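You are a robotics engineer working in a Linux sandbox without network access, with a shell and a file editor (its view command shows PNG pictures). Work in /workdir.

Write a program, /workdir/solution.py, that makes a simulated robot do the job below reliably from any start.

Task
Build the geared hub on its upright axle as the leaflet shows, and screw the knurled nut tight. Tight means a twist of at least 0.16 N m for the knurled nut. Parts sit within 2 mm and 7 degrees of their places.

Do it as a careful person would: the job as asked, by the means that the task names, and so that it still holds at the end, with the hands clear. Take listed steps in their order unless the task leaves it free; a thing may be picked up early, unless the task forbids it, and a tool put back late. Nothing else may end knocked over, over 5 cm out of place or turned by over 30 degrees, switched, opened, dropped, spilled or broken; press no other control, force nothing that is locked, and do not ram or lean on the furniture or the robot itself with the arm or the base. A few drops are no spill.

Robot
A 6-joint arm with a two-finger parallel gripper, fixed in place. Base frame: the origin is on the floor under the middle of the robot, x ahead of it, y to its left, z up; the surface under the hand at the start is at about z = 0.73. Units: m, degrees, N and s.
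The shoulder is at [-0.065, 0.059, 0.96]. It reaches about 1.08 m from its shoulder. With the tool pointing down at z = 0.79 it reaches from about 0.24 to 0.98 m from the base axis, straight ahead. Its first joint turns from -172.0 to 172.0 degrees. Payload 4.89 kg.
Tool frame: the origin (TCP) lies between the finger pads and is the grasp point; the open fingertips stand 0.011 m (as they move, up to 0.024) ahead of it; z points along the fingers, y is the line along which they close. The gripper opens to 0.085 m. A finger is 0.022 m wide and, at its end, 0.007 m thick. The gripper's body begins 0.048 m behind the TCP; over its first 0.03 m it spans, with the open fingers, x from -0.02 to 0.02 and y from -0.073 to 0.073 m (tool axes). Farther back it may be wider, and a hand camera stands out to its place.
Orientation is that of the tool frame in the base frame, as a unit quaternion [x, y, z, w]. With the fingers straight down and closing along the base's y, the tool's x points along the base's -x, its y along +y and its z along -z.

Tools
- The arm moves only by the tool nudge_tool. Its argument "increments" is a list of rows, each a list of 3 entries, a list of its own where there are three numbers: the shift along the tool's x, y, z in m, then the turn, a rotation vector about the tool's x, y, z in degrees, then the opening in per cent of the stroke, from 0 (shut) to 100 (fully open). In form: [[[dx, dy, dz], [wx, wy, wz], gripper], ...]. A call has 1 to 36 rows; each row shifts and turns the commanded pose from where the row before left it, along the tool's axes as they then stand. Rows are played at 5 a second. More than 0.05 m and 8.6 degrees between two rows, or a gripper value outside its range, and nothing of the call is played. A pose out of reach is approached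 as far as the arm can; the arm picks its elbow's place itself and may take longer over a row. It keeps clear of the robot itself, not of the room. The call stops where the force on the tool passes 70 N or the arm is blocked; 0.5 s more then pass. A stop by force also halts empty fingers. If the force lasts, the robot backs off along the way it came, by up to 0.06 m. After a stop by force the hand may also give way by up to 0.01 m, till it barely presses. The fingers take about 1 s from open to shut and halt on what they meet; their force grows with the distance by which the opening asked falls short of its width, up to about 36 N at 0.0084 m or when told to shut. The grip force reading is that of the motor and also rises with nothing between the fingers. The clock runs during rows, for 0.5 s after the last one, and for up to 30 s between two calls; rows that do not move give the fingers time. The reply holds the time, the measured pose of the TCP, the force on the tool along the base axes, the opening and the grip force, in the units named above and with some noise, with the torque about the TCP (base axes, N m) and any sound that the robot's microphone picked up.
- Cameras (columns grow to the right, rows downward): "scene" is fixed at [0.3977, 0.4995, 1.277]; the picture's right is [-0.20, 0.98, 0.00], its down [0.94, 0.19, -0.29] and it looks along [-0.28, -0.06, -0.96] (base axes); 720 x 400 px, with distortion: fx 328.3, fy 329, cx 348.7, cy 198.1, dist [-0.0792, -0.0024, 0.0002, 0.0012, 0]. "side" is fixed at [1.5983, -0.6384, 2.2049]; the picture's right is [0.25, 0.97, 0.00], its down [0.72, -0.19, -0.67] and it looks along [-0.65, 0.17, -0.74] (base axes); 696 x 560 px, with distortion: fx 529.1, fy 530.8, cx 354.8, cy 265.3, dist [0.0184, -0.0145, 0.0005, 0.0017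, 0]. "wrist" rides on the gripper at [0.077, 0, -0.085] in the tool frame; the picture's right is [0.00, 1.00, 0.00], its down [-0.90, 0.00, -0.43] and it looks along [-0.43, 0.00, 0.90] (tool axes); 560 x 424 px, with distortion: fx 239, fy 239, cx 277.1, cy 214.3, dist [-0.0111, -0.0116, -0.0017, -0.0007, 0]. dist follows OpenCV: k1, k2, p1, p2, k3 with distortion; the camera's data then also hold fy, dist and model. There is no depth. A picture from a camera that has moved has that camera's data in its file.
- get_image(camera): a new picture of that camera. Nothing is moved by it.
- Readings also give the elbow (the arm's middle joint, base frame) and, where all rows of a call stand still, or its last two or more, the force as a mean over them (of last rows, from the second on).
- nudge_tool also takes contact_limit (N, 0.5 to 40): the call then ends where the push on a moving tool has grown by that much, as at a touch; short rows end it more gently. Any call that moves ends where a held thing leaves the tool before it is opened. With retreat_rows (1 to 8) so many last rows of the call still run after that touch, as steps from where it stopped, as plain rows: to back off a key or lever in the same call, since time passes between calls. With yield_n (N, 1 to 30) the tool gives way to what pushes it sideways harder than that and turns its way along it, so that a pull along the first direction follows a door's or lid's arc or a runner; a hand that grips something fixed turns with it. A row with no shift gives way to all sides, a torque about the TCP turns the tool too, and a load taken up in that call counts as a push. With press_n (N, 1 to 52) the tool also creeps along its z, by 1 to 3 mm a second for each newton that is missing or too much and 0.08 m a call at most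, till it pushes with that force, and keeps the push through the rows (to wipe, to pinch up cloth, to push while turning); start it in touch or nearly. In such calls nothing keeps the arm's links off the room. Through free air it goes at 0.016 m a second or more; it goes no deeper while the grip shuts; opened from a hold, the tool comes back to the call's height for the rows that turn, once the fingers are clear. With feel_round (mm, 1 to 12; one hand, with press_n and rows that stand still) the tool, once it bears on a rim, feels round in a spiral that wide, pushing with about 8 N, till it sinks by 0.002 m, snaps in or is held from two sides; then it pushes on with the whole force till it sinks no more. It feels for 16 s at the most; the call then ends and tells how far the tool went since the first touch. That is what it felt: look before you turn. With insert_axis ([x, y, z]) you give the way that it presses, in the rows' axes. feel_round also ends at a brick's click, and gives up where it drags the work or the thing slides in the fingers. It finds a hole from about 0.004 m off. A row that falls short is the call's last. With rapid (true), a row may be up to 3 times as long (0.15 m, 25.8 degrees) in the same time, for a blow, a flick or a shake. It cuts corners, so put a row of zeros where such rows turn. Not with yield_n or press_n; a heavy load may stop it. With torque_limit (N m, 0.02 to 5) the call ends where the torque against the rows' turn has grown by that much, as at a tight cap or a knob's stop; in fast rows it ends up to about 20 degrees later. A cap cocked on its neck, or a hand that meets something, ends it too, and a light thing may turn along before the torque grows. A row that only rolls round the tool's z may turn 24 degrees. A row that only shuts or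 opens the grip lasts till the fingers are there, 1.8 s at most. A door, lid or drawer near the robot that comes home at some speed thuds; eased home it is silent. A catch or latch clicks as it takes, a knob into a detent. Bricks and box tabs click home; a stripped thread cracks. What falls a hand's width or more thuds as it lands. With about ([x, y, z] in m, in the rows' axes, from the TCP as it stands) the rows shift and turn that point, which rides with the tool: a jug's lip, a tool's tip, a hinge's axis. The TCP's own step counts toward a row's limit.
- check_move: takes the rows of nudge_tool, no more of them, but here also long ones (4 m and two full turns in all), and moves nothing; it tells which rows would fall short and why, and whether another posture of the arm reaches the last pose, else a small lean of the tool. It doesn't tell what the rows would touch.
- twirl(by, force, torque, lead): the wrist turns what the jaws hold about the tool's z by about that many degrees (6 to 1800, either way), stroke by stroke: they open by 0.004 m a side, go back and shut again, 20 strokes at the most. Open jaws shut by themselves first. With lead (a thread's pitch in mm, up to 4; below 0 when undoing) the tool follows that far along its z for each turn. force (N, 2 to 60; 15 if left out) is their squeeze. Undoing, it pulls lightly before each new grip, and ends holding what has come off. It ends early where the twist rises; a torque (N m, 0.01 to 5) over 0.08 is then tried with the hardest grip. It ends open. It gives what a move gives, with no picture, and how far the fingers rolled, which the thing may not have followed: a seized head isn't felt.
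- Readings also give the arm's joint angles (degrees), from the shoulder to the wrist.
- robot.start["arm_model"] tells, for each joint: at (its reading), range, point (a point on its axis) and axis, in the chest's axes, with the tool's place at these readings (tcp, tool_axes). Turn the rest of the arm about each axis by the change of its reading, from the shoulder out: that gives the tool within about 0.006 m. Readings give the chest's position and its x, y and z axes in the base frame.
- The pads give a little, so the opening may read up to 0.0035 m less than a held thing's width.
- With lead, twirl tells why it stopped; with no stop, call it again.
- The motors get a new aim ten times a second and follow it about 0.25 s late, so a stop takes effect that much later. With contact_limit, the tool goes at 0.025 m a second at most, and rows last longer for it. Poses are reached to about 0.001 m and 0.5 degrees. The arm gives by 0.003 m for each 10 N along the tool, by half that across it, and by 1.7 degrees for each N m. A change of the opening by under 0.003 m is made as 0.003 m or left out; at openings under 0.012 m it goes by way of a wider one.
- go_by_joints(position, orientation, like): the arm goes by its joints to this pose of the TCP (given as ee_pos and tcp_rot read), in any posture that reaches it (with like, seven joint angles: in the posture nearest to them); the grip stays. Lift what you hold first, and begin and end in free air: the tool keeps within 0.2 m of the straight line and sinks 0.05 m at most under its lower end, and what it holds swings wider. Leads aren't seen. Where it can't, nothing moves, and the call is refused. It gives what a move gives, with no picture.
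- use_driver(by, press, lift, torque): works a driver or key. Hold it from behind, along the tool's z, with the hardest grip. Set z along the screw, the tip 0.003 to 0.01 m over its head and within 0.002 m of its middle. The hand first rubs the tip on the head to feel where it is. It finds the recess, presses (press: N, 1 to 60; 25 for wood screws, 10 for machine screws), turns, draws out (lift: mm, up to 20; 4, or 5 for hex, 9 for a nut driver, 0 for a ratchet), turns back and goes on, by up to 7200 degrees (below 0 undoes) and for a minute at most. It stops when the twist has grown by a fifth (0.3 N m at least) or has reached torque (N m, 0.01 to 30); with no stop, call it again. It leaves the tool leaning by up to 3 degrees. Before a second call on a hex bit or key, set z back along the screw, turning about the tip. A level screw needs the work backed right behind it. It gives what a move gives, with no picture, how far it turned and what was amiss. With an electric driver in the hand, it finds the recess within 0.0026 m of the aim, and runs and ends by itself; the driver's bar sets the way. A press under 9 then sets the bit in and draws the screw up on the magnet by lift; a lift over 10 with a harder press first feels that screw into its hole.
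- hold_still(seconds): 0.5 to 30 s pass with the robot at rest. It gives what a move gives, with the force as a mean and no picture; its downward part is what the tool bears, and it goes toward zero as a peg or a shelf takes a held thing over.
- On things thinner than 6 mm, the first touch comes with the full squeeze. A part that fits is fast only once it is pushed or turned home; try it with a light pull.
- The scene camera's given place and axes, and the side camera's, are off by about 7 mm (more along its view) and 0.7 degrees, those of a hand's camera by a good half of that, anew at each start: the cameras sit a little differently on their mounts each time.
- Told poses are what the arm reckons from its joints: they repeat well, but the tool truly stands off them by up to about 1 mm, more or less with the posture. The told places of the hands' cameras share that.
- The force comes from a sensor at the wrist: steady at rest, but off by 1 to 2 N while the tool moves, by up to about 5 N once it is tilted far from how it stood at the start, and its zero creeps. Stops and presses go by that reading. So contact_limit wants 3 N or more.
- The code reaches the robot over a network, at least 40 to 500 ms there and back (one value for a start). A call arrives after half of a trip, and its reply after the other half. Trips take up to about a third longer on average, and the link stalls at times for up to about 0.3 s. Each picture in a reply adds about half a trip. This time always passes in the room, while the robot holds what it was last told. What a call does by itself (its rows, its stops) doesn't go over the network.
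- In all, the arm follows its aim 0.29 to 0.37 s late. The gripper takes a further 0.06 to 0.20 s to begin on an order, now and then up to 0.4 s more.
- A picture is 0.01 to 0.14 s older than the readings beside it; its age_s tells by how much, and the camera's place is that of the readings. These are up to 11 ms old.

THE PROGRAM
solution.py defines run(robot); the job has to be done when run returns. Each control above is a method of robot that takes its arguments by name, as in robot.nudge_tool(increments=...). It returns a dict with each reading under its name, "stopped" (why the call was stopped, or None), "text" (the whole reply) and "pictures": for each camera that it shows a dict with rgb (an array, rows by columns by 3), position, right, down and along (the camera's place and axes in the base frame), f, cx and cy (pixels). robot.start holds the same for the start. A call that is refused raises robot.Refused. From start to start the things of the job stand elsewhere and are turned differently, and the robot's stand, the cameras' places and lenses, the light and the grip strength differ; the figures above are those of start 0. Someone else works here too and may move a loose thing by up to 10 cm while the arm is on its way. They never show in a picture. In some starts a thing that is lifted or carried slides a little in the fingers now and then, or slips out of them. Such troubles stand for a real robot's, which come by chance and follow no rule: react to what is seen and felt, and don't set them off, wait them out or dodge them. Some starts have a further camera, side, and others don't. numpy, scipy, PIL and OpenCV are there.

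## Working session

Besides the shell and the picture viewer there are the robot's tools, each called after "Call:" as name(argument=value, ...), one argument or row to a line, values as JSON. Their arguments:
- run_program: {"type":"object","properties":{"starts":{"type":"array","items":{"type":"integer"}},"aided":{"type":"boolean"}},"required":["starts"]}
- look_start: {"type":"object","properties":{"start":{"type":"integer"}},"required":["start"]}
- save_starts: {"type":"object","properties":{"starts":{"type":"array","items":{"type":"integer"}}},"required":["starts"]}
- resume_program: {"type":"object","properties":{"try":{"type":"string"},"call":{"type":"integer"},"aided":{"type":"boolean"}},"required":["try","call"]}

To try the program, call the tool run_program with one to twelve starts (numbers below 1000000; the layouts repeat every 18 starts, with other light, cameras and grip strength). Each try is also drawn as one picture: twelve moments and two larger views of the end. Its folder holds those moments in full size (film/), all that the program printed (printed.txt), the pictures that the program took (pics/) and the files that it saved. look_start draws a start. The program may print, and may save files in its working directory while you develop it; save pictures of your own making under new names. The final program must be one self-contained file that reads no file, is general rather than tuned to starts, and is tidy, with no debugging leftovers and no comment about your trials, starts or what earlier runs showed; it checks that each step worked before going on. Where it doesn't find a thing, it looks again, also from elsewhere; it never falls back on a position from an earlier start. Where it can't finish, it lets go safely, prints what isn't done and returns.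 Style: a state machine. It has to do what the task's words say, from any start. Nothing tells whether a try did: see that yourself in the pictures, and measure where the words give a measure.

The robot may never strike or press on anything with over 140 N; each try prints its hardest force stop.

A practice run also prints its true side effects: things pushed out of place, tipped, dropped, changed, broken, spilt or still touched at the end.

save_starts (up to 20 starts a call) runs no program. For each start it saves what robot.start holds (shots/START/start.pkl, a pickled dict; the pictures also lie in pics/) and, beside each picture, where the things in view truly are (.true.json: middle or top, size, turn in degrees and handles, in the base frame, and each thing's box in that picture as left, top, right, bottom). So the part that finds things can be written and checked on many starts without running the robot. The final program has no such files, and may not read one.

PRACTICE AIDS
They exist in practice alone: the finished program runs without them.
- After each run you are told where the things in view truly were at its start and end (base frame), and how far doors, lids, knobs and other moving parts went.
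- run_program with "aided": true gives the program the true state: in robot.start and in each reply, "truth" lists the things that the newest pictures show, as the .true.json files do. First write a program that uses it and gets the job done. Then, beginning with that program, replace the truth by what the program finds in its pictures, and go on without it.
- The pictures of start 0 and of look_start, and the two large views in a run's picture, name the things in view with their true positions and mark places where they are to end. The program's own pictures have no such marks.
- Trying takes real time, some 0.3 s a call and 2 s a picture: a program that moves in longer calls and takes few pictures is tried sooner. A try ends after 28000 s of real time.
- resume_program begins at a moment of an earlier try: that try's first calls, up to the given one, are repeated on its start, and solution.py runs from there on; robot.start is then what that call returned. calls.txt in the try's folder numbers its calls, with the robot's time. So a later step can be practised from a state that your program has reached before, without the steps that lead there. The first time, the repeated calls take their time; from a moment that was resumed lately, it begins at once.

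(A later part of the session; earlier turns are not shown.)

```bash
cd /workdir && ls && wc -l src/*.py && diff -rq src src_bak3; diff -rq src src_bak2
```

```text
__pycache__
build.sh
cal.pkl
cal0.py
cal7.npy
clean_v1.py
data
det.pkl
dev.py
e1.py
ed.py
firsts.py
hub.py
leaf.png
leafA.png
leafB.png
lg.sh
lib0.py
lib1.py
log.txt
m0.png
m1.png
m2.png
mkres.py
p.out
p1.out
p2.out
pA.png
pB.png
pC.png
pics
ref.pkl
runs
shots
show1.py
solution.py
src
src_bak1
src_bak2
src_bak3
start0
stop.py
stopn.py
stress.py
stress2.py
stress3.py
stress4.py
stress5.py
t.png
t_c.py
t_cal.py
t_cl.py
t_col.py
t_cv.py
t_dbg.py
t_det.py
t_det2.py
t_ends.py
t_f.py
t_f2.py
t_g.py
t_g3.py
t_gear.py
t_gear2.py
t_gs.py
t_h.py
t_hough.py
t_job.py
t_loc.py
t_ly.py
t_mv.py
t_n.py
t_ov.py
t_p.py
t_p4.py
t_p5.py
t_pb.py
t_pb2.py
t_pb3.py
t_pc.py
t_pg.py
t_ph.py
t_pl.py
t_pl2.py
t_pm.py
t_pq.py
t_prof.py
t_prof2.py
t_r.py
t_real.py
t_ref.py
t_s.py
t_sl.py
t_slip.py
t_sur.py
t_trk.py
t_tum.py
t_v.py
t_ver.py
tl.py
util.py
vis0.py
w0.png
w1.png
xA.py
x_pos.py
  136 src/a_geometry.py
  133 src/b_view.py
   90 src/c_fixture.py
  158 src/d_parts.py
  343 src/e_search.py
  172 src/f_arm.py
  155 src/g_plan.py
  471 src/h_job.py
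 1658 total
Files src/d_parts.py and src_bak3/d_parts.py differ
Files src/e_search.py and src_bak3/e_search.py differ
Files src/g_plan.py and src_bak3/g_plan.py differ
Files src/h_job.py and src_bak3/h_job.py differ
Files src/d_parts.py and src_bak2/d_parts.py differ
Files src/e_search.py and src_bak2/e_search.py differ
Files src/g_plan.py and src_bak2/g_plan.py differ
Files src/h_job.py and src_bak2/h_job.py differ
```

```bash
cd /workdir && cat src/h_job.py
```

```text
# ---------------------------------------------------------------------------- the job

STEPS = [(kind, slot) for kind in LEAFLET for slot in range(kind.count)]
TELLING_ORDER = [SHELL, RED, BLUE, CAGE, RING, PLATE, COVER, NUT, SLEEVE, CLUTCH, GEAR, PIN]
BASE_LEVEL, SEAT_PLAY = 755.0, 1.4
FIT_FORCE, PRESS_FORCES, PRESS_TILT, NUT_TWIST = 11.0, (45.0, 56.0), -30.0, 0.24
PECKS = [Pose(size * heading(angle), rotation(twist * UP)) for size, angle, twist in
         ((0, 0, 0), (0, 0, 3), (1, 0, -3), (1, 180, 6), (1, 90, -6), (1, 270, 0), (1.8, 45, 0),
          (1.8, 225, 0), (1.8, 135, 0), (1.8, 315, 0))]


class State(Enum):
    FIND_FIXTURE = auto()
    CALIBRATE = auto()
    SURVEY = auto()
    SEARCH_NEARBY = auto()
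    SEARCH_CAGE = auto()
    LOCATE = auto()
    GRASP = auto()
    SET_DOWN = auto()
    CARRY = auto()
    INSERT = auto()
    PRESS = auto()
    TIGHTEN = auto()
    VERIFY = auto()
    AFTER_DROP = auto()
    BACK_OFF = auto()
    FINISH = auto()
    DONE = auto()


MOST_VISITS = {State.SURVEY: 4, State.LOCATE: 30, State.SEARCH_NEARBY: 12, State.GRASP: 14}


class Job:
    """The state machine: each state has a method of its name, which returns the next state."""

    def __init__(self, robot):
        self.arm, self.troubles = Arm(robot), (Blocked, robot.Refused, ValueError, cv2.error)
        self.built, self.loose, self.doubted, self.stands, self.holders = [], [], [], [], []
        self.carrier = Pose(np.zeros(3))
        self.part = self.held = self.last_seen = None
        self.visits = Counter()
        self.fixture_known = self.on_axle = self.felt_seat = self.missed = self.tight = False

    def advance(self, state):
        self.visits[state] += 1
        if self.visits[state] > MOST_VISITS.get(state, 8):
            print(f"Giving up: no progress in state {state.name}.")
            return State.FINISH
        try:
            return getattr(self, state.name.lower())()
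        except Dropped:
            return State.AFTER_DROP
        except self.troubles as trouble:
            print(f"Trouble in state {state.name}: {trouble}")
            return State.BACK_OFF

    # ---- what is known

    @property
    def kind(self):
        return STEPS[len(self.built)][0]

    @property
    def seat(self):
        """Where the next part belongs."""
        kind, slot = STEPS[len(self.built)]
        spin = bearing(self.carrier.R[:, 0])
        place = (kind.seat + kind.height / 2) * UP
        if kind.count > 1:
            place += self.carrier.p * [1, 1, 0] + PLANET_ORBIT * heading(spin + 90 * (slot - 1))
        return Pose(place, rotation((kind.phase + {GEAR: 2, PLATE: 1}.get(kind, 0) * spin) * UP))

    @property
    def disturbed(self):
        """Whether the next part may have tumbled."""
        return bool(self.visits[State.AFTER_DROP] or self.doubted)

    def posts(self, without=None):
        """All that the hand has to keep clear of."""
        parts = [post_of(part) for part in self.built + self.loose if part is not without]
        holders = [(*place[:2], HOLDER_RADIUS, HOLDER_TOP) for place in self.holders]
        fixed = [post for post in holders + self.stands
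                 if without is None or length(without.pose.p[:2] - post[:2]) > 5]
        return AXLE + parts + fixed

    def doubts(self, part):
        return sum(overlap(part, other) for other in self.doubted if other.kind.name == part.kind.name)

    def promise(self, part):
        """Its score, less for each failure at this place and where the board's edges mimic a pin."""
        return part.score - 0.05 * self.doubts(part) - 0.2 * (part.kind is PIN and part.pose.p[2] < 0)

    def other_way(self, part):
        """A turn of the hand that differs from that of the last failure at this place."""
        return (0, 55, -55)[self.doubts(part) % 3]

    def sightings(self, kind, views, area, step, number):
        """Where the views show this kind of part, the most promising place first."""
        taken, looks = self.built + self.loose, [PIN_IN_HOLDER, PIN] if kind is PIN else [kind]
        found = [part for look in looks for part in candidates(look, views, area, step, number, taken)]
        unclear = self.disturbed or all(part.score < kind.sure + 0.15 for part in found)
        if unclear and kind is self.kind and kind.count == 1:
            found += tumbled_candidates(kind, masked(views, self.loose), area, self.posts())
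        if unclear and kind is PIN:
            found += propped_pins(masked(views, self.loose), area, self.holders)
        return sorted(found, key=self.promise, reverse=True)

    def take_stock(self, kinds, views, area):
        """Adds to the loose parts those of these kinds that are missing and show in the views."""
        for kind in kinds:
            missing = kind.count - sum(part.kind.name == kind.name for part in self.built + self.loose)
            found = apart(self.sightings(kind, views, area, 2.0, missing + 2)) if missing else []
            self.loose += [part for part in found if part.score > 0.65 * kind.sure][:missing]

    def lose(self, part):
        """Notes a failure at this part's place. The search goes on nearby, and then everywhere."""
        self.loose = [other for other in self.loose if other is not part]
        if not self.visits[State.AFTER_DROP] or self.promise(part) > self.kind.sure:
            self.last_seen = part.pose.p
        self.doubted.append(part)
        if self.on_axle:
            return State.VERIFY
        searched = self.visits[State.SEARCH_NEARBY] > 2 * self.visits[State.SURVEY] + 1
        return State.LOCATE if searched else State.SEARCH_NEARBY

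    # ---- moves used by several states

    def travel(self, goal):
        points = hand_points(self.arm.opening)
        if self.held is not None:
            points = np.r_[points, self.held.placed(self.part.kind.body)]
        floor = max([HOLDER_TOP + 15] + [post_of(part)[3] for part in self.loose])
        self.arm.follow(plan_route(self.arm, goal, points, self.posts(), floor))

    def open_wide(self):
        """Draws the hand up till there is room to open it fully."""
        if self.arm.opening < FULL_OPENING - 3:
            hand = np.r_[hand_points(self.arm.opening), hand_points(FULL_OPENING)]
            self.arm.lift(max(0, shortfall(self.arm.tool.placed(hand), self.posts(), 8.0)), 25.0)
            self.arm.set_opening(FULL_OPENING)

    def look_from(self, pose):
        self.open_wide()
        self.travel(self.arm.within_reach(pose))
        return self.arm.look()

    def look_down(self, x, y, yaw, height):
        axes = pointing(yaw, LOOK_DOWN)
        return self.look_from(Pose(vec(x, y, height) - axes @ CAMERA.p, axes))

    def look_closely(self, point, yaw, count=2):
        yaws = yaw + 80 * (np.arange(count) - (count - 1) / 2)
        first, last = abs(wrap(yaws[[0, -1]] - yaw_and_tilt(self.arm.tool.R)[0]))
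        yaws = yaws if first < last else yaws[::-1]
        return [self.look_from(plan_view(self.arm, point, yaw, self.posts())) for yaw in yaws]

    def look_at_seat(self):
        seat, self.missed = self.seat, False
        yaw = np.clip(wrap(bearing(-seat.p) - 75) + 75, -50, 200) if self.kind.count > 1 else FACING_LEAFLET
        return self.look_closely(seat.p + self.kind.height / 2 * UP, yaw)

    def track_carrier(self, views):
        """Notes where the cage has turned to, as long as its places show."""
        fitted_so_far = Counter(part.kind for part in self.built)
        if fitted_so_far[CAGE] and not fitted_so_far[PLATE]:
            looks = [ON_AXLE[GEAR] if slot < fitted_so_far[GEAR] else
                     ON_AXLE[PIN] if slot < fitted_so_far[PIN] else EMPTY_HOLE for slot in range(4)]
            spin = carrier_spin(self.carrier, looks, views)
            if abs(spin - bearing(self.carrier.R[:, 0])) > 1.5:
                self.carrier = Pose(self.carrier.p, rotation(spin * UP))

    def let_go(self):
        self.held = None
        self.arm.set_opening(self.part.kind.opening)

    # ---- states: finding things

    def find_fixture(self):
        """Sweeps the hand round the robot, first towards where the scene camera looks."""
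        arm, site = self.arm, None
        if self.visits[State.FIND_FIXTURE] == 1:
            site = find_base(arm.first_view, BASE_LEVEL)
        arm.set_opening(FULL_OPENING)
        arm.site = Pose(np.zeros(3))
        start = bearing(arm.tool.p)
        side = 1 if wrap(bearing(arm.scene_aim(BASE_LEVEL)) - start) > 0 else -1
        for tilt, turn in itertools.product((20, -10), (0, 35, -35, 70, -70)):
            if site is None:
                for yaw in np.linspace(bearing(arm.tool.p), start + side * turn, 2 + abs(turn) // 30)[1:]:
                    arm.move(Pose(570 * heading(yaw) + (BASE_LEVEL + 300) * UP, pointing(yaw, tilt)))
                site = find_base(arm.look(), BASE_LEVEL)
        if site is None:
            print("The axle's base plate was not found.")
            return State.FINISH
        arm.site = site
        return State.CALIBRATE

    def calibrate(self):
        """Fits the fixture's frame and the camera's mount to views from all round the axle."""
        arm, views = self.arm, []
        for yaw, tilt, height in ((90, 0, 210), (135, -20, 150), (180, 0, 100), (90, 25, 105),
                                  (0, 0, 100), (-60, 0, 100), (0, -25, 150)):
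            arm.move(arm.within_reach(Pose(height * UP, pointing(yaw, tilt))))
            views.append(arm.look())
            if len(views) in (1, 7):
                shift, slip, match = calibrate(views)
                if match < 0.5 or length(arm.tool.p[:2]) > 80:
                    arm.move(Pose(250 * UP, pointing(FACING_LEAFLET)))
                    return State.FIND_FIXTURE
                arm.site, arm.mount = arm.site @ shift, arm.mount @ slip
                for view in views:
                    view.tool, view.mount = shift.inverse() @ view.tool, arm.mount
        self.fixture_known = True
        return State.SURVEY

    def survey(self):
        """Looks over the whole work area, each time from other places, and lists the loose parts."""
        again = (self.visits[State.SURVEY] - 1) % 3
        (near, far), height = ((-165, 40), (-120, 90), (-200, -30))[again], 268 - 15 * again
        places = [(x, near) for x in (-20, 140, 295)] + [(x, far) for x in (295, 140, -20)]
        views = [self.look_down(side * (x + 25 * again), y, 90 + 90 * side, height)
                 for side in (-1, 1) for x, y in places]
        self.loose = []
        self.take_stock(TELLING_ORDER, views, WORK_AREA)
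        return State.LOCATE

    def search_nearby(self):
        """Looks for the part round the place where it was last seen or held."""
        x, y, _ = np.clip(self.last_seen, [-380, -170, 0], [420, 110, 0])
        views = [self.look_down(x + 45 * side, min(y + dy, 90), 90 + 40 * side, 235)
                 for side, dy in ((-1, 0), (-1, -70), (1, -70), (1, 40))]
        area = np.clip(self.last_seen[:2] + vec(-150, 150)[:, None], *WORK_AREA)
        self.take_stock([self.kind], views, area)
        return State.LOCATE

    def search_cage(self):
        """Looks from all round whether a fallen pin has stayed on top of the cage."""
        views = self.look_closely(CAGE_TOP * UP, FACING_LEAFLET, 4)
        found = [part for part in pins_on_cage(views, self.built) if self.promise(part) > PIN.sure]
        if not found:
            return State.SEARCH_NEARBY
        self.part, self.on_axle = fitted(max(found, key=self.promise), views), True
        self.loose.append(self.part)
        return State.GRASP

    def locate(self):
        """Measures the next part from two close views; from four if it has tumbled or is by the axle."""
        if self.missed:
            self.track_carrier(self.look_at_seat())
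        guesses = [part for part in self.loose if part.kind.name == self.kind.name]
        if not guesses:
            return State.SURVEY
        guess = max(guesses, key=self.promise)
        top = guess.pose.p + guess.kind.height / 2 * UP
        all_round = self.disturbed and self.kind.count == 1 or length(top[:2]) < 50
        if all_round:
            views = self.look_closely(top, FACING_LEAFLET + self.other_way(guess) / 2, 4)
        else:
            yaw = bearing(-guess.pose.axis) if 10 < guess.pose.lean < 75 else FACING_LEAFLET
            views = self.look_closely(top, yaw + self.other_way(guess))
        self.loose.remove(guess)
        found = self.sightings(self.kind, views, (guess.pose.p - 14, guess.pose.p + 14), 1.0, 2)
        if not found or found[0].score < self.kind.sure:
            return self.lose(guess)
        self.part = best_fit(found, views) if all_round else fitted(found[0], views)
        self.loose.append(self.part)
        return State.GRASP

    # ---- states: handling the part

    def close_on(self, grip, direct, flat):
        """Brings the open fingers down to a grip and shuts them. True if they hold the part."""
        width = self.part.kind.width
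        if self.arm.settle(grip):
            if flat:
                self.arm.sink_to(grip.p[2] - 4, 3.5)
                self.arm.lift(0.5)
            self.arm.grip()
            if (width - 1.1 if direct else 0.75 * width) < self.arm.opening < width + 1.1:
                return True
            self.let_go()
        self.arm.lift(30)
        return False

    def grasp(self):
        """Checks that the part is still in its place, grips it and lifts it."""
        arm, part, kind = self.arm, self.part, self.part.kind
        posts, facing = self.posts(without=part), FACING_LEAFLET + self.other_way(part)
        grip, self.part, direct = choose_grip(arm, part, posts, facing, self.doubts(part))
        if grip is None:
            return self.lose(part)
        self.travel(grip.raised(30))
        arm.set_opening(self.part.kind.opening)
        seen = climb(kind, part.pose, [arm.look()], vec(1, 1, 0, 0, 0, 0))
        moved = direct and length(seen.pose.p - part.pose.p) > 2.5
        if not self.on_axle and (moved or seen.score < 0.5 * kind.sure):
            return self.lose(part)
        if kind is PIN_IN_HOLDER:
            self.holders += [part.pose.p] * all(length(part.pose.p - place) > 8 for place in self.holders)
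        if not self.close_on(grip, direct, flat=kind is PIN and kind.lies(part.pose)):
            return self.lose(part)
        self.held = arm.tool.inverse() @ self.part.pose
        self.held.p[1] = 0.0
        self.loose.remove(part)
        if self.on_axle and kind is NUT:
            return State.TIGHTEN
        rise = part.pose.p[2] - kind.height / 2 - ground(part.pose.p)
        if kind.stand and direct and abs(rise - STAND_TOP) < 2:
            self.stands.append((*part.pose.p[:2], kind.stand, STAND_TOP + 2))
        self.on_axle = False
        arm.lift(25, 10.0)
        return State.CARRY if direct else State.SET_DOWN

    def set_down(self):
        """Stands the held part upright on the board, so that it can be gripped anew."""
        arm, kind, posts = self.arm, self.kind, self.posts()
        spot = plan_spot(arm, arm.tool.p, posts)
        yaws = yaw_and_tilt(arm.tool.R)[0] + vec(0, 45, -45, 90, -90, 135, -135, 180)
        goal = plan_setting(arm, self.part.kind, self.held, spot, yaws, posts)
        self.travel(goal.raised(22))
        arm.settle(goal.raised(11))
        arm.sink_to(goal.p[2] - (0.3 if kind is PIN else 3))
        self.let_go()
        self.loose.append(Part(kind, Pose(spot + kind.height / 2 * UP), 1.0))
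        arm.lift(30)
        return State.LOCATE

    def tool_for(self, seat):
        """The pose of the tool with the held part on a seat."""
        kind = self.kind
        if kind.count > 1:
            yaws = bearing(-self.seat.p) + vec(0, 6, -6, 12, -12)
        else:
            righted = pointing(0, level_tilt(kind, self.held)) @ self.held.R
            yaws = np.arange(0, 360, 360 / kind.fold if kind.fold else 15)
            yaws = yaws + bool(kind.fold) * (bearing(seat.R[:, 0]) - bearing(righted[:, 0]))
            yaws = sorted(yaws, key=lambda yaw: abs(wrap(yaw - FACING_LEAFLET)))
        return plan_setting(self.arm, kind, self.held, seat.p - kind.height / 2 * UP, yaws, [])

    def carry(self):
        """Brings the part over its seat and looks whether it has slid in the fingers."""
        kind = self.kind
        self.travel(self.tool_for(self.seat).raised(AXLE_TOP + 10 - kind.seat))
        slide, score = slide_in_hand(kind, self.held, self.arm.look())
        askew = kind is not PIN and (abs(slide) > 1.8 or score < 0.22)
        return State.SET_DOWN if askew and self.visits[State.CARRY] < 4 else State.INSERT

    def insert(self):
        """Lowers the part by feel; where it sticks at the entry, tries again a little aside."""
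        arm, kind, goal = self.arm, self.kind, self.tool_for(self.seat)
        home, entry = goal.p[2] + kind.release, goal.p[2] + kind.entry - kind.seat
        for peck in PECKS:
            aim = Pose(self.seat.p + peck.p, peck.R) @ Pose(goal.p - self.seat.p, goal.R)
            if arm.settle(aim.raised(entry + 2 - goal.p[2])):
                arm.sink_to(home - 3)
            if arm.tool.p[2] > entry + 4:
                break
            if kind.press or arm.tool.p[2] > home + SEAT_PLAY:
                arm.bear_down(home - 6 * bool(kind.press), FIT_FORCE)
            self.felt_seat = abs(arm.tool.p[2] - goal.p[2]) < SEAT_PLAY
            if arm.tool.p[2] < max(home + SEAT_PLAY, entry - 3):
                self.on_axle = True
                if kind is NUT:
                    return State.TIGHTEN
                self.let_go()
                return State.PRESS if kind.press else State.VERIFY
        arm.move(goal.raised(AXLE_TOP + 10 - kind.seat), 10.0)
        self.missed = kind in (PIN, GEAR, PLATE)
        return State.SET_DOWN

    def press(self):
        """Flat fingertips start a bearing straight; a tilted hand goes on where the axle is too long."""
        arm, kind = self.arm, self.kind
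        force = PRESS_FORCES[self.visits[State.PRESS] > 1]
        for tilt in (0, PRESS_TILT) if kind.tilt else (0,):
            heel = vec(PAD_HALF * np.sign(tilt), 0, fingertip(kind.press))
            goals = [Pose((kind.seat + kind.height) * UP - axes @ heel, axes)
                     for axes in pointing(FACING_LEAFLET + vec(0, 45, -45, 90, -90), np.full(5, tilt))]
            goal = next((goal for goal in goals if arm.reaches(goal.raised(60))), goals[0])
            lowest = max(goal.p[2] - 2, 0 if tilt else AXLE_TOP - PALM + 3.5)
            arm.move(goal.raised(kind.release + 16), 15.0)
            arm.set_opening(kind.press)
            if arm.settle(goal.raised(kind.release + 4)):
                arm.sink_to(lowest)
            arm.bear_down(lowest, force)
            self.felt_seat = abs(arm.tool.p[2] - goal.p[2]) < SEAT_PLAY
            arm.lift(12)
        return State.VERIFY

    def tighten(self):
        """Runs the nut down till the twist is reached; one that bound too high is first undone."""
        arm, self.held = self.arm, None
        if self.tight:
            arm.twirl(by=-720, lead=-1)
        for _ in range(6):
            self.tight = "rose to the torque" in arm.twirl(by=1800, lead=1, torque=NUT_TWIST)
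            if arm.reading["stopped"] or self.tight:
                break
        return State.VERIFY

    def verify(self):
        """Looks whether the part is on its seat. Less proof will do where the hand has felt it there."""
        kind, seat, felt = self.kind, self.seat, self.felt_seat
        self.loose = [part for part in self.loose if length(part.pose.p[:2]) > PLANET_ORBIT + 7]
        views, self.felt_seat = self.look_at_seat(), False
        part = search_over(kind, seat, views)
        if part.score < (0.15 if felt else kind.sure):
            self.on_axle, self.last_seen = False, seat.p
            return State.SEARCH_CAGE if kind is PIN else State.SEARCH_NEARBY
        high = kind.count == 1 and part.pose.p[2] - seat.p[2] > SEAT_PLAY + 0.6 * felt
        if high and kind.press:
            return State.PRESS
        turn = bearing(part.pose.R[:, 0]) - bearing(seat.R[:, 0])
        turned = kind in (CAGE, CLUTCH, SHELL) and not felt and abs(wrap(turn, 360 / kind.fold)) > 5
        if high or turned or (kind is NUT and not self.tight):
            self.part = Part(kind, Pose(part.pose.p, rotation(bearing(part.pose.R[:, 0]) * UP)), part.score)
            self.loose.append(self.part)
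            return State.GRASP
        self.built.append(Part(kind, seat))
        if kind is CAGE:
            self.carrier = Pose(part.pose.p, rotation(wrap(bearing(part.pose.R[:, 0]), 90) * UP))
        self.track_carrier(views)
        self.on_axle = False
        self.doubted.clear()
        self.visits.clear()
        print(f"The {kind.name} is in place.")
        return State.LOCATE if len(self.built) < len(STEPS) else State.FINISH

    # ---- states: trouble and the end

    def after_drop(self):
        print(f"The {self.kind.name} slipped out of the fingers.")
        self.held, self.last_seen = None, self.arm.tool.p
        self.on_axle, self.felt_seat = length(self.last_seen[:2]) < 45, False
        self.open_wide()
        return State.VERIFY if self.on_axle else State.SEARCH_NEARBY

    def back_off(self):
        self.arm.lift(30)
        if not self.fixture_known:
            return State.FIND_FIXTURE
        if self.held is not None:
            return State.SET_DOWN
        return State.VERIFY if self.on_axle else State.LOCATE

    def finish(self):
        """Puts down what it holds, takes the hand away and tells what is done."""
        arm = self.arm
        try:
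            if self.held is not None:
                self.set_down()
            if self.fixture_known:
                self.open_wide()
                self.travel(Pose(vec(0, -130, 220), pointing(FACING_LEAFLET)))
        except (Dropped, *self.troubles):
            print("The hand could not go to its rest.")
        left = Counter(kind.name for kind, _ in STEPS[len(self.built):])
        if left:
            print("Not fitted: " + ", ".join(f"{count} x {name}" for name, count in left.items()) + ".")
        print("The hub is built and its nut is tight." if not left else "The nut is not tight.")
        return State.DONE


def run(robot):
    job, state = Job(robot), State.FIND_FIXTURE
    while state is not State.DONE:
        state = job.advance(state)
```

```bash
cd /workdir && cat src/g_plan.py src/f_arm.py
```

```text
# ---------------------------------------------------------------------------- planning

WIDE_BERTH, TIGHT_BERTH = 14.0, 1.5
FACING_LEAFLET = 90.0
MOST_TILTS = -55.0, 40.0


def shortfall(points, posts, margin):
    """How far the points must rise to clear the fixture, its neighbours and the posts.

    Posts are upright cylinders: x, y, radius and top. Points may be a stack of sets.
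    """
    x, y = points[..., 0], points[..., 1]
    leaflet = np.where(abs(x) < 300, np.minimum(2 * (y + margin - 148), 260), BENCH)
    neighbours = np.interp(margin - x, [455, 456, 477, 478, 560, 561], [BENCH, 30, 30, 115, 115, 400])
    top = np.maximum(ground(points, margin), np.maximum(leaflet, neighbours))
    for px, py, radius, height in posts:
        top = np.where((x - px) ** 2 + (y - py) ** 2 < (radius + margin) ** 2, np.maximum(top, height), top)
    return (top + margin * 0.7 - points[..., 2]).max(-1)


def post_of(part):
    points = part.pose.placed(part.kind.body)
    return *part.pose.p[:2], length((points - part.pose.p)[:, :2]).max(), points[:, 2].max()


def level_tilt(kind, held):
    """The tilt of the hand at which the held part stands upright."""
    tilt = np.degrees(np.arctan2(-held.axis[0], -held.axis[2]))
    return wrap(tilt, 180) if kind.rolls else tilt


def grip_at(part, yaw, tilt, side, shift, hand, posts):
    """The deepest grip in this direction that clears all, and the length that the pads bite."""
    kind, pose = part.kind, part.pose
    axes, tip = pointing(yaw, tilt), fingertip(kind.width)
    anchor = pose.p - 3 * UP if kind.lies(pose) else pose.p + (kind.height / 2 - kind.depth) * pose.axis
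    tool = Pose(anchor + shift * heading(yaw) - axes @ [side, 0, tip], axes)
    corners = (pose.inverse() @ tool).placed(vec((-PAD_HALF, 0, tip), (PAD_HALF, 0, tip)))
    too_deep = kind.height / 2 - corners[:, 2].min() - (kind.shoulder or np.inf) + 1
    tool = tool.raised(max(0, too_deep, shortfall(tool.placed(hand), posts, TIGHT_BERTH)))
    line = (tool.inverse() @ pose).placed(np.linspace(-0.5, 0.5, 41)[:, None] * kind.height * UP)
    return tool, kind.height * ((abs(line[:, 0]) < PAD_HALF - 0.5) & (line[:, 2] < tip - 0.3)).mean()


def plan_grip(arm, part, posts, facing, for_axle):
    """The best pose of the tool for gripping a part, facing about this way, or None.

    For the axle, only the kind's own grip will do; else any from which it can be set upright.
    """
    kind, pose = part.kind, part.pose
    hand = np.r_[hand_points(kind.width), hand_points(kind.opening)]
    slender = kind.name == PIN.name
    posts = [post for post in posts if length(pose.p[:2] - post[:2]) < 300]
    if pose.lean < 8:
        yaws = bearing(pose.R[:, 0]) - kind.phase + np.arange(0, 360, kind.yaw_step)
        tilts, shifts = (-25, -12, 0, 12, 25), (-10, -5, 0, 5, 10) if slender else (-5, 0, 5)
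    else:
        yaws = bearing(pose.axis) + vec(0, 180)
        tilts, shifts = np.arange(*MOST_TILTS, 5), np.arange(-10, 11) * (2.0 if slender else 1.2)
    best, lowest = None, np.inf
    for yaw, tilt, shift in itertools.product(yaws, *(([kind.tilt], [0]) if for_axle else (tilts, shifts))):
        side = kind.side if for_axle else np.clip(tilt / 4, -6, 6)
        tool, bite = grip_at(part, yaw, tilt, side, shift, hand, posts)
        if bite < (1.1 if slender else 3.2) or not (arm.reaches(tool) and arm.reaches(tool.raised(35))):
            continue
        crowding = shortfall(tool.raised(kind.height).placed(hand), posts, 6.0)
        cost = abs(wrap(yaw - facing)) / 60 - min(bite, 7) + 0.2 * np.clip(crowding, 0, 10)
        if not for_axle:
            held = tool.inverse() @ pose
            needed = level_tilt(kind, held)
            righted = Pose(np.zeros(3), pointing(0, np.clip(needed, *MOST_TILTS)))
            askew = abs(needed - np.clip(needed, *MOST_TILTS))
            fall = (righted @ held).placed(kind.body)[:, 2].min() - righted.placed(hand)[:, 2].min()
            cost += (abs(tilt) + abs(needed)) / 25 + abs(shift) / 8 + askew * (1 if slender else 0.1)
            cost += 0.4 * max(0, fall + 3 * slender)
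        if cost < lowest:
            best, lowest = tool, cost
    return best


def choose_grip(arm, part, posts, facing, failures):
    """The tool's pose or None, the shape that it grips, and whether that grip will do for the axle."""
    shapes, snug = [part], [(x, y, radius - 2, top) for x, y, radius, top in posts]
    if part.kind is PIN and part.pose.lean > 80:
        crosswise = Pose(part.pose.p, rotation((bearing(part.pose.axis) + 90) * UP))
        shapes.insert(1 - failures % 2, Part(PIN_BY_ENDS, crosswise))
    ways = [(part, posts, True)] if part.pose.lean < 8 else []
    for shape, room, direct in ways + [(shape, room, False) for room in (posts, snug) for shape in shapes]:
        grip = plan_grip(arm, shape, room, facing, direct)
        if grip is not None:
            break
    return grip, shape, direct


def plan_setting(arm, kind, held, target, yaws, posts):
    """The pose of the tool that stands the held part on a target, facing the best of these ways."""
    needed = level_tilt(kind, held)
    hand, options = hand_points(kind.opening), []
    for order, yaw in enumerate(yaws):
        axes = pointing(yaw, np.clip(needed, *MOST_TILTS))
        part = Pose(np.zeros(3), axes) @ held
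        foot = part.p - part.axis * np.sign(part.axis[2]) * kind.height / 2
        foot[2] = part.placed(kind.body)[:, 2].min()
        tool = Pose(target - foot, axes)
        reached = arm.reaches(tool) and arm.reaches(tool.raised(AXLE_TOP + 25 - target[2]))
        crowding = max(0, shortfall(tool.raised(15).placed(hand), posts, WIDE_BERTH))
        options.append((order + crowding + 1e3 * (not reached), tool))
    return min(options, key=lambda option: option[0])[1]


def plan_view(arm, point, yaw, posts, distance=55.0):
    """A pose with the open hand over a point and the camera facing about this way."""
    hand, options = hand_points(FULL_OPENING), []
    for turn, tilt in itertools.product((0, -20, 20, -45, 45, -70, 70), (0, 15, 30)):
        axes = pointing(yaw + turn, tilt)
        tool = Pose(point - axes @ [0, 0, distance], axes)
        rise = max(0, shortfall(tool.placed(hand), posts, WIDE_BERTH))
        near = arm.within_reach(tool.raised(rise))
        cost = rise + 0.5 * abs(turn) + tilt + length((near.p - tool.p)[:2]) + 1e3 * (not arm.reaches(near))
        options.append((cost, near))
        if cost < 10:
            break
    return min(options, key=lambda option: option[0])[1]


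def plan_spot(arm, near, posts):
    """A roomy place on the board, well within reach."""
    places = grid(BOARD_MIDDLE - BOARD_HALF + 55, BOARD_MIDDLE + BOARD_HALF - [55, 90], 10)
    room = length(np.maximum(abs(places[:, :2]) - BASE_HALF, 0))
    for x, y, radius, top in posts:
        room = np.minimum(room, length(places[:, :2] - [x, y]) - radius - top / 3)
    spare = vec(*[arm.posture(Pose(place + 80 * UP, pointing(0)))[0] for place in places])
    cost = length(places - near) / 12 - np.minimum(room, 60) - np.minimum(spare, 70)
    return places[cost.argmin()]


def plan_route(arm, goal, points, posts, floor):
    """Rows that rise from the tool's pose, pass over all obstacles and come down on the goal."""
    start = arm.tool
    path = [start] + arm.line(start, goal, ROW_SHIFT * 0.75)
    placed = np.stack([pose.placed(points) for pose in path])
    rise = shortfall(placed, posts, WIDE_BERTH)
    if length((goal.p - start.p)[:2]) > 60:
        rise = np.maximum(rise, floor + 8 - placed[..., 2].min(-1))
    heights = vec(*[pose.p[2] for pose in path])
    distance = np.maximum(abs(np.subtract.outer(*[np.arange(len(path))] * 2)) - 1, 0)
    safe = np.maximum(heights, (heights + rise - 22 * distance).max(1))
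    over = [pose.raised(z - pose.p[2]) for pose, z in zip(path, safe)]
    over[1:-1] = [arm.within_reach(pose) for pose in over[1:-1]]
    corners = [start] + over[:1] * 2 * int(safe[0] > heights[0] + 3) + over[1:]
    corners += [over[-1]] * int(safe[-1] > heights[-1] + 3) + [goal]
    return [pose for a, b in zip(corners, corners[1:]) for pose in arm.line(a, b)]


# ---------------------------------------------------------------------------- the arm

ARM_SPAN, ARM_OFFSET, WRIST_LINK, HAND_LINK = 817.0, 134.0, 100.0, 242.0
MOST_ROWS, ROW_SHIFT, ROW_TURN = 36, 45.0, 8.0
TOUCH, PUSH_STEP, GIVE = 5.0, 2.5, 0.15


class Dropped(Exception):
    """The held part has left the fingers."""


class Blocked(Exception):
    """A move did not get to its end."""


class Arm:
    """Moves, readings and pictures, all in the frame of the fixture."""

    def __init__(self, robot):
        self.robot, self.reading = robot, robot.start
        self.site, self.mount = Pose(np.zeros(3)), CAMERA
        self.shoulder = 1e3 * np.add(robot.start["chest position"], robot.start["arm_model"]["point"][0])
        self.stroke, self.held_width = 100.0, None
        self.biases = []
        self.first_view = self.view_of(robot.start["pictures"]["wrist"])

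    @property
    def tool(self):
        place = 1e3 * vec(*self.reading["ee_pos"]) + np.mean(self.biases, 0)
        return self.site.inverse() @ Pose(place, Rotation.from_quat(self.reading["tcp_rot"]).as_matrix())

    @property
    def opening(self):
        return max(1e3 * self.reading["gripper_width"], 0.0)

    @property
    def force(self):
        return self.site.R.T @ self.reading["force"]

    def look(self):
        self.follow([self.tool])
        return self.view_of(self.robot.get_image(camera="wrist")["pictures"]["wrist"])

    def view_of(self, picture):
        """Also notes how far the told place of the tool differs from that of its camera."""
        axes = np.column_stack([picture["right"], picture["down"], picture["along"]])
        camera = Pose(1e3 * vec(*picture["position"]), Rotation.from_matrix(axes).as_matrix())
        tool = camera @ CAMERA.inverse()
        self.biases.append(tool.p - 1e3 * vec(*self.reading["ee_pos"]))
        return View(picture, self.site.inverse() @ tool, self.mount, self.opening)

    def scene_aim(self, height):
        """Where the scene camera's axis meets a level plane, in the robot's frame."""
        camera = self.robot.start["pictures"]["scene"]
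        eye, along = 1e3 * vec(*camera["position"]), vec(*camera["along"])
        return eye + along * (height - eye[2]) / min(along[2], -0.05)

    def posture(self, tool):
        """For a pose of the tool: the reach to spare, and the angles of the first and last joint."""
        tool = self.site @ tool
        wrist = tool.p - HAND_LINK * tool.axis - self.shoulder
        swing = bearing(wrist) - np.degrees(np.arcsin(min(ARM_OFFSET / length(wrist[:2]), 1)))
        across = heading(swing + 90)
        outward = unit(np.cross(tool.axis, across))
        spare = ARM_SPAN - length(wrist - ARM_OFFSET * across - WRIST_LINK * outward)
        return spare, swing, np.degrees(np.arctan2(-outward @ tool.R[:, 1], -outward @ tool.R[:, 0]))

    def reaches(self, tool):
        spare, _, roll = self.posture(tool)
        return spare > 9 and abs(roll) < 170

    def within_reach(self, tool):
        """The pose, drawn towards the robot if the arm is too short for it."""
        home = (self.site.inverse() @ Pose(self.shoulder)).p
        for _ in range(60):
            if self.posture(tool)[0] < 10:
                tool = Pose(tool.p + 4 * unit((home - tool.p) * [1, 1, 0]), tool.R)
        return tool

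    def line(self, start, goal, step=ROW_SHIFT):
        """Poses from start to goal, a row apart, turning the way that the last joint can."""
        ends = []
        for pose in (start, goal):
            yaw, tilt = yaw_and_tilt(pose.R)
            ahead = self.posture(pose)[1] - bearing(self.site.R[:, 0])
            ends.append(np.r_[pose.p, ahead + wrap(yaw - ahead), tilt])
        change = ends[1] - ends[0]
        rows = max(length(change[:3]) / step, length(change[3:]) / ROW_TURN, 1)
        path = np.linspace(*ends, int(np.ceil(rows)) + 1)[1:]
        return [Pose(row[:3], pointing(*row[3:])) for row in path]

    def follow(self, poses, **limits):
        """Plays the poses as rows. True if all were played, False if a touch ended them."""
        while poses:
            rows = []
            for last, pose in zip([self.tool] + poses, poses[:MOST_ROWS]):
                step = last.inverse() @ pose
                turn = Rotation.from_matrix(step.R).as_rotvec(degrees=True)
                rows.append([(step.p / 1e3).tolist(), turn.tolist(), self.stroke])
            self.reading = self.robot.nudge_tool(increments=rows, **limits)
            self.check_hold()
            stop = self.reading["stopped"]
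            if not stop:
                poses = poses[MOST_ROWS:]
            elif "left the tool" in stop:
                nearest = np.argmin([length(pose.p - self.tool.p) for pose in poses[:MOST_ROWS]])
                poses = [self.tool] * 3 + self.line(self.tool, poses[nearest]) + poses[nearest + 1:]
            elif limits:
                return False
            else:
                raise Blocked(stop)
        return True

    def check_hold(self):
        if self.held_width and self.opening < self.held_width - min(3.0, self.held_width / 2):
            self.held_width = None
            raise Dropped()

    def move(self, goal, step=ROW_SHIFT, **limits):
        return self.follow(self.line(self.tool, goal, step), **limits)

    def lift(self, by, step=15.0, **limits):
        """Moves straight up or down, leaving all else as it is."""
        heights = np.linspace(0, by, 2 + int(abs(by) / step))[1:]
        return self.follow([self.tool.raised(z) for z in heights], **limits)

    def sink_to(self, height, limit=TOUCH):
        """Goes straight down to a height, unless it meets something. True if it got there."""
        return self.lift(height - self.tool.p[2], 5.0, contact_limit=limit)

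    def settle(self, goal):
        """Comes down on the goal in steps that each halve its sideways error. False at a touch."""
        free = self.move(goal.raised(9), 5.0, contact_limit=TOUCH)
        for left in (3, 2, 1):
            tool, off = self.tool, goal.p - self.tool.p
            over = Pose(tool.p + off * [0.5, 0.5, 0] * (length(off[:2]) > 0.25), tool.R)
            steps = [over.raised(off[2] / left / k) for k in (2, 1)]
            free = free and self.follow(steps, contact_limit=TOUCH)
        return free

    def set_opening(self, opening):
        self.held_width, self.stroke = None, float(np.clip(100 * opening / FULL_OPENING, 0, 100))
        self.reading = self.robot.nudge_tool(increments=[[[0, 0, 0], [0, 0, 0], self.stroke]] * 2)

    def grip(self):
        self.set_opening(0)
        self.held_width = self.opening if self.opening > 2 else None

    def bear_down(self, height, most):
        """Pushes down in short steps that give way sideways, to a height or up to a force.

        Close above that height, two steps without headway end it too. It ends with the load taken off.
        """
        rest, opening, aim, levels = self.force, self.opening, self.tool.p, [np.inf] * 2
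        while self.tool.p[2] > height and self.opening < opening + 4:
            load = self.force - rest
            levels.append(self.tool.p[2])
            stalled = levels[-3] - levels[-1] < 0.9 and levels[-1] < height + 3
            if stalled or load[2] > most or levels[-1] - aim[2] > most:
                break
            step = np.r_[np.clip(GIVE * load[:2], -0.8, 0.8), -PUSH_STEP]
            self.follow([Pose(self.tool.p + step, self.tool.R)] * 3)
            aim = aim + step
        self.follow([Pose(2 * self.tool.p - aim, self.tool.R)] * 2)

    def twirl(self, **options):
        self.held_width = None
        self.reading = self.robot.twirl(**options)
        self.stroke = float(np.clip(100 * self.opening / FULL_OPENING, 0, 100))
        return self.reading["text"]
```

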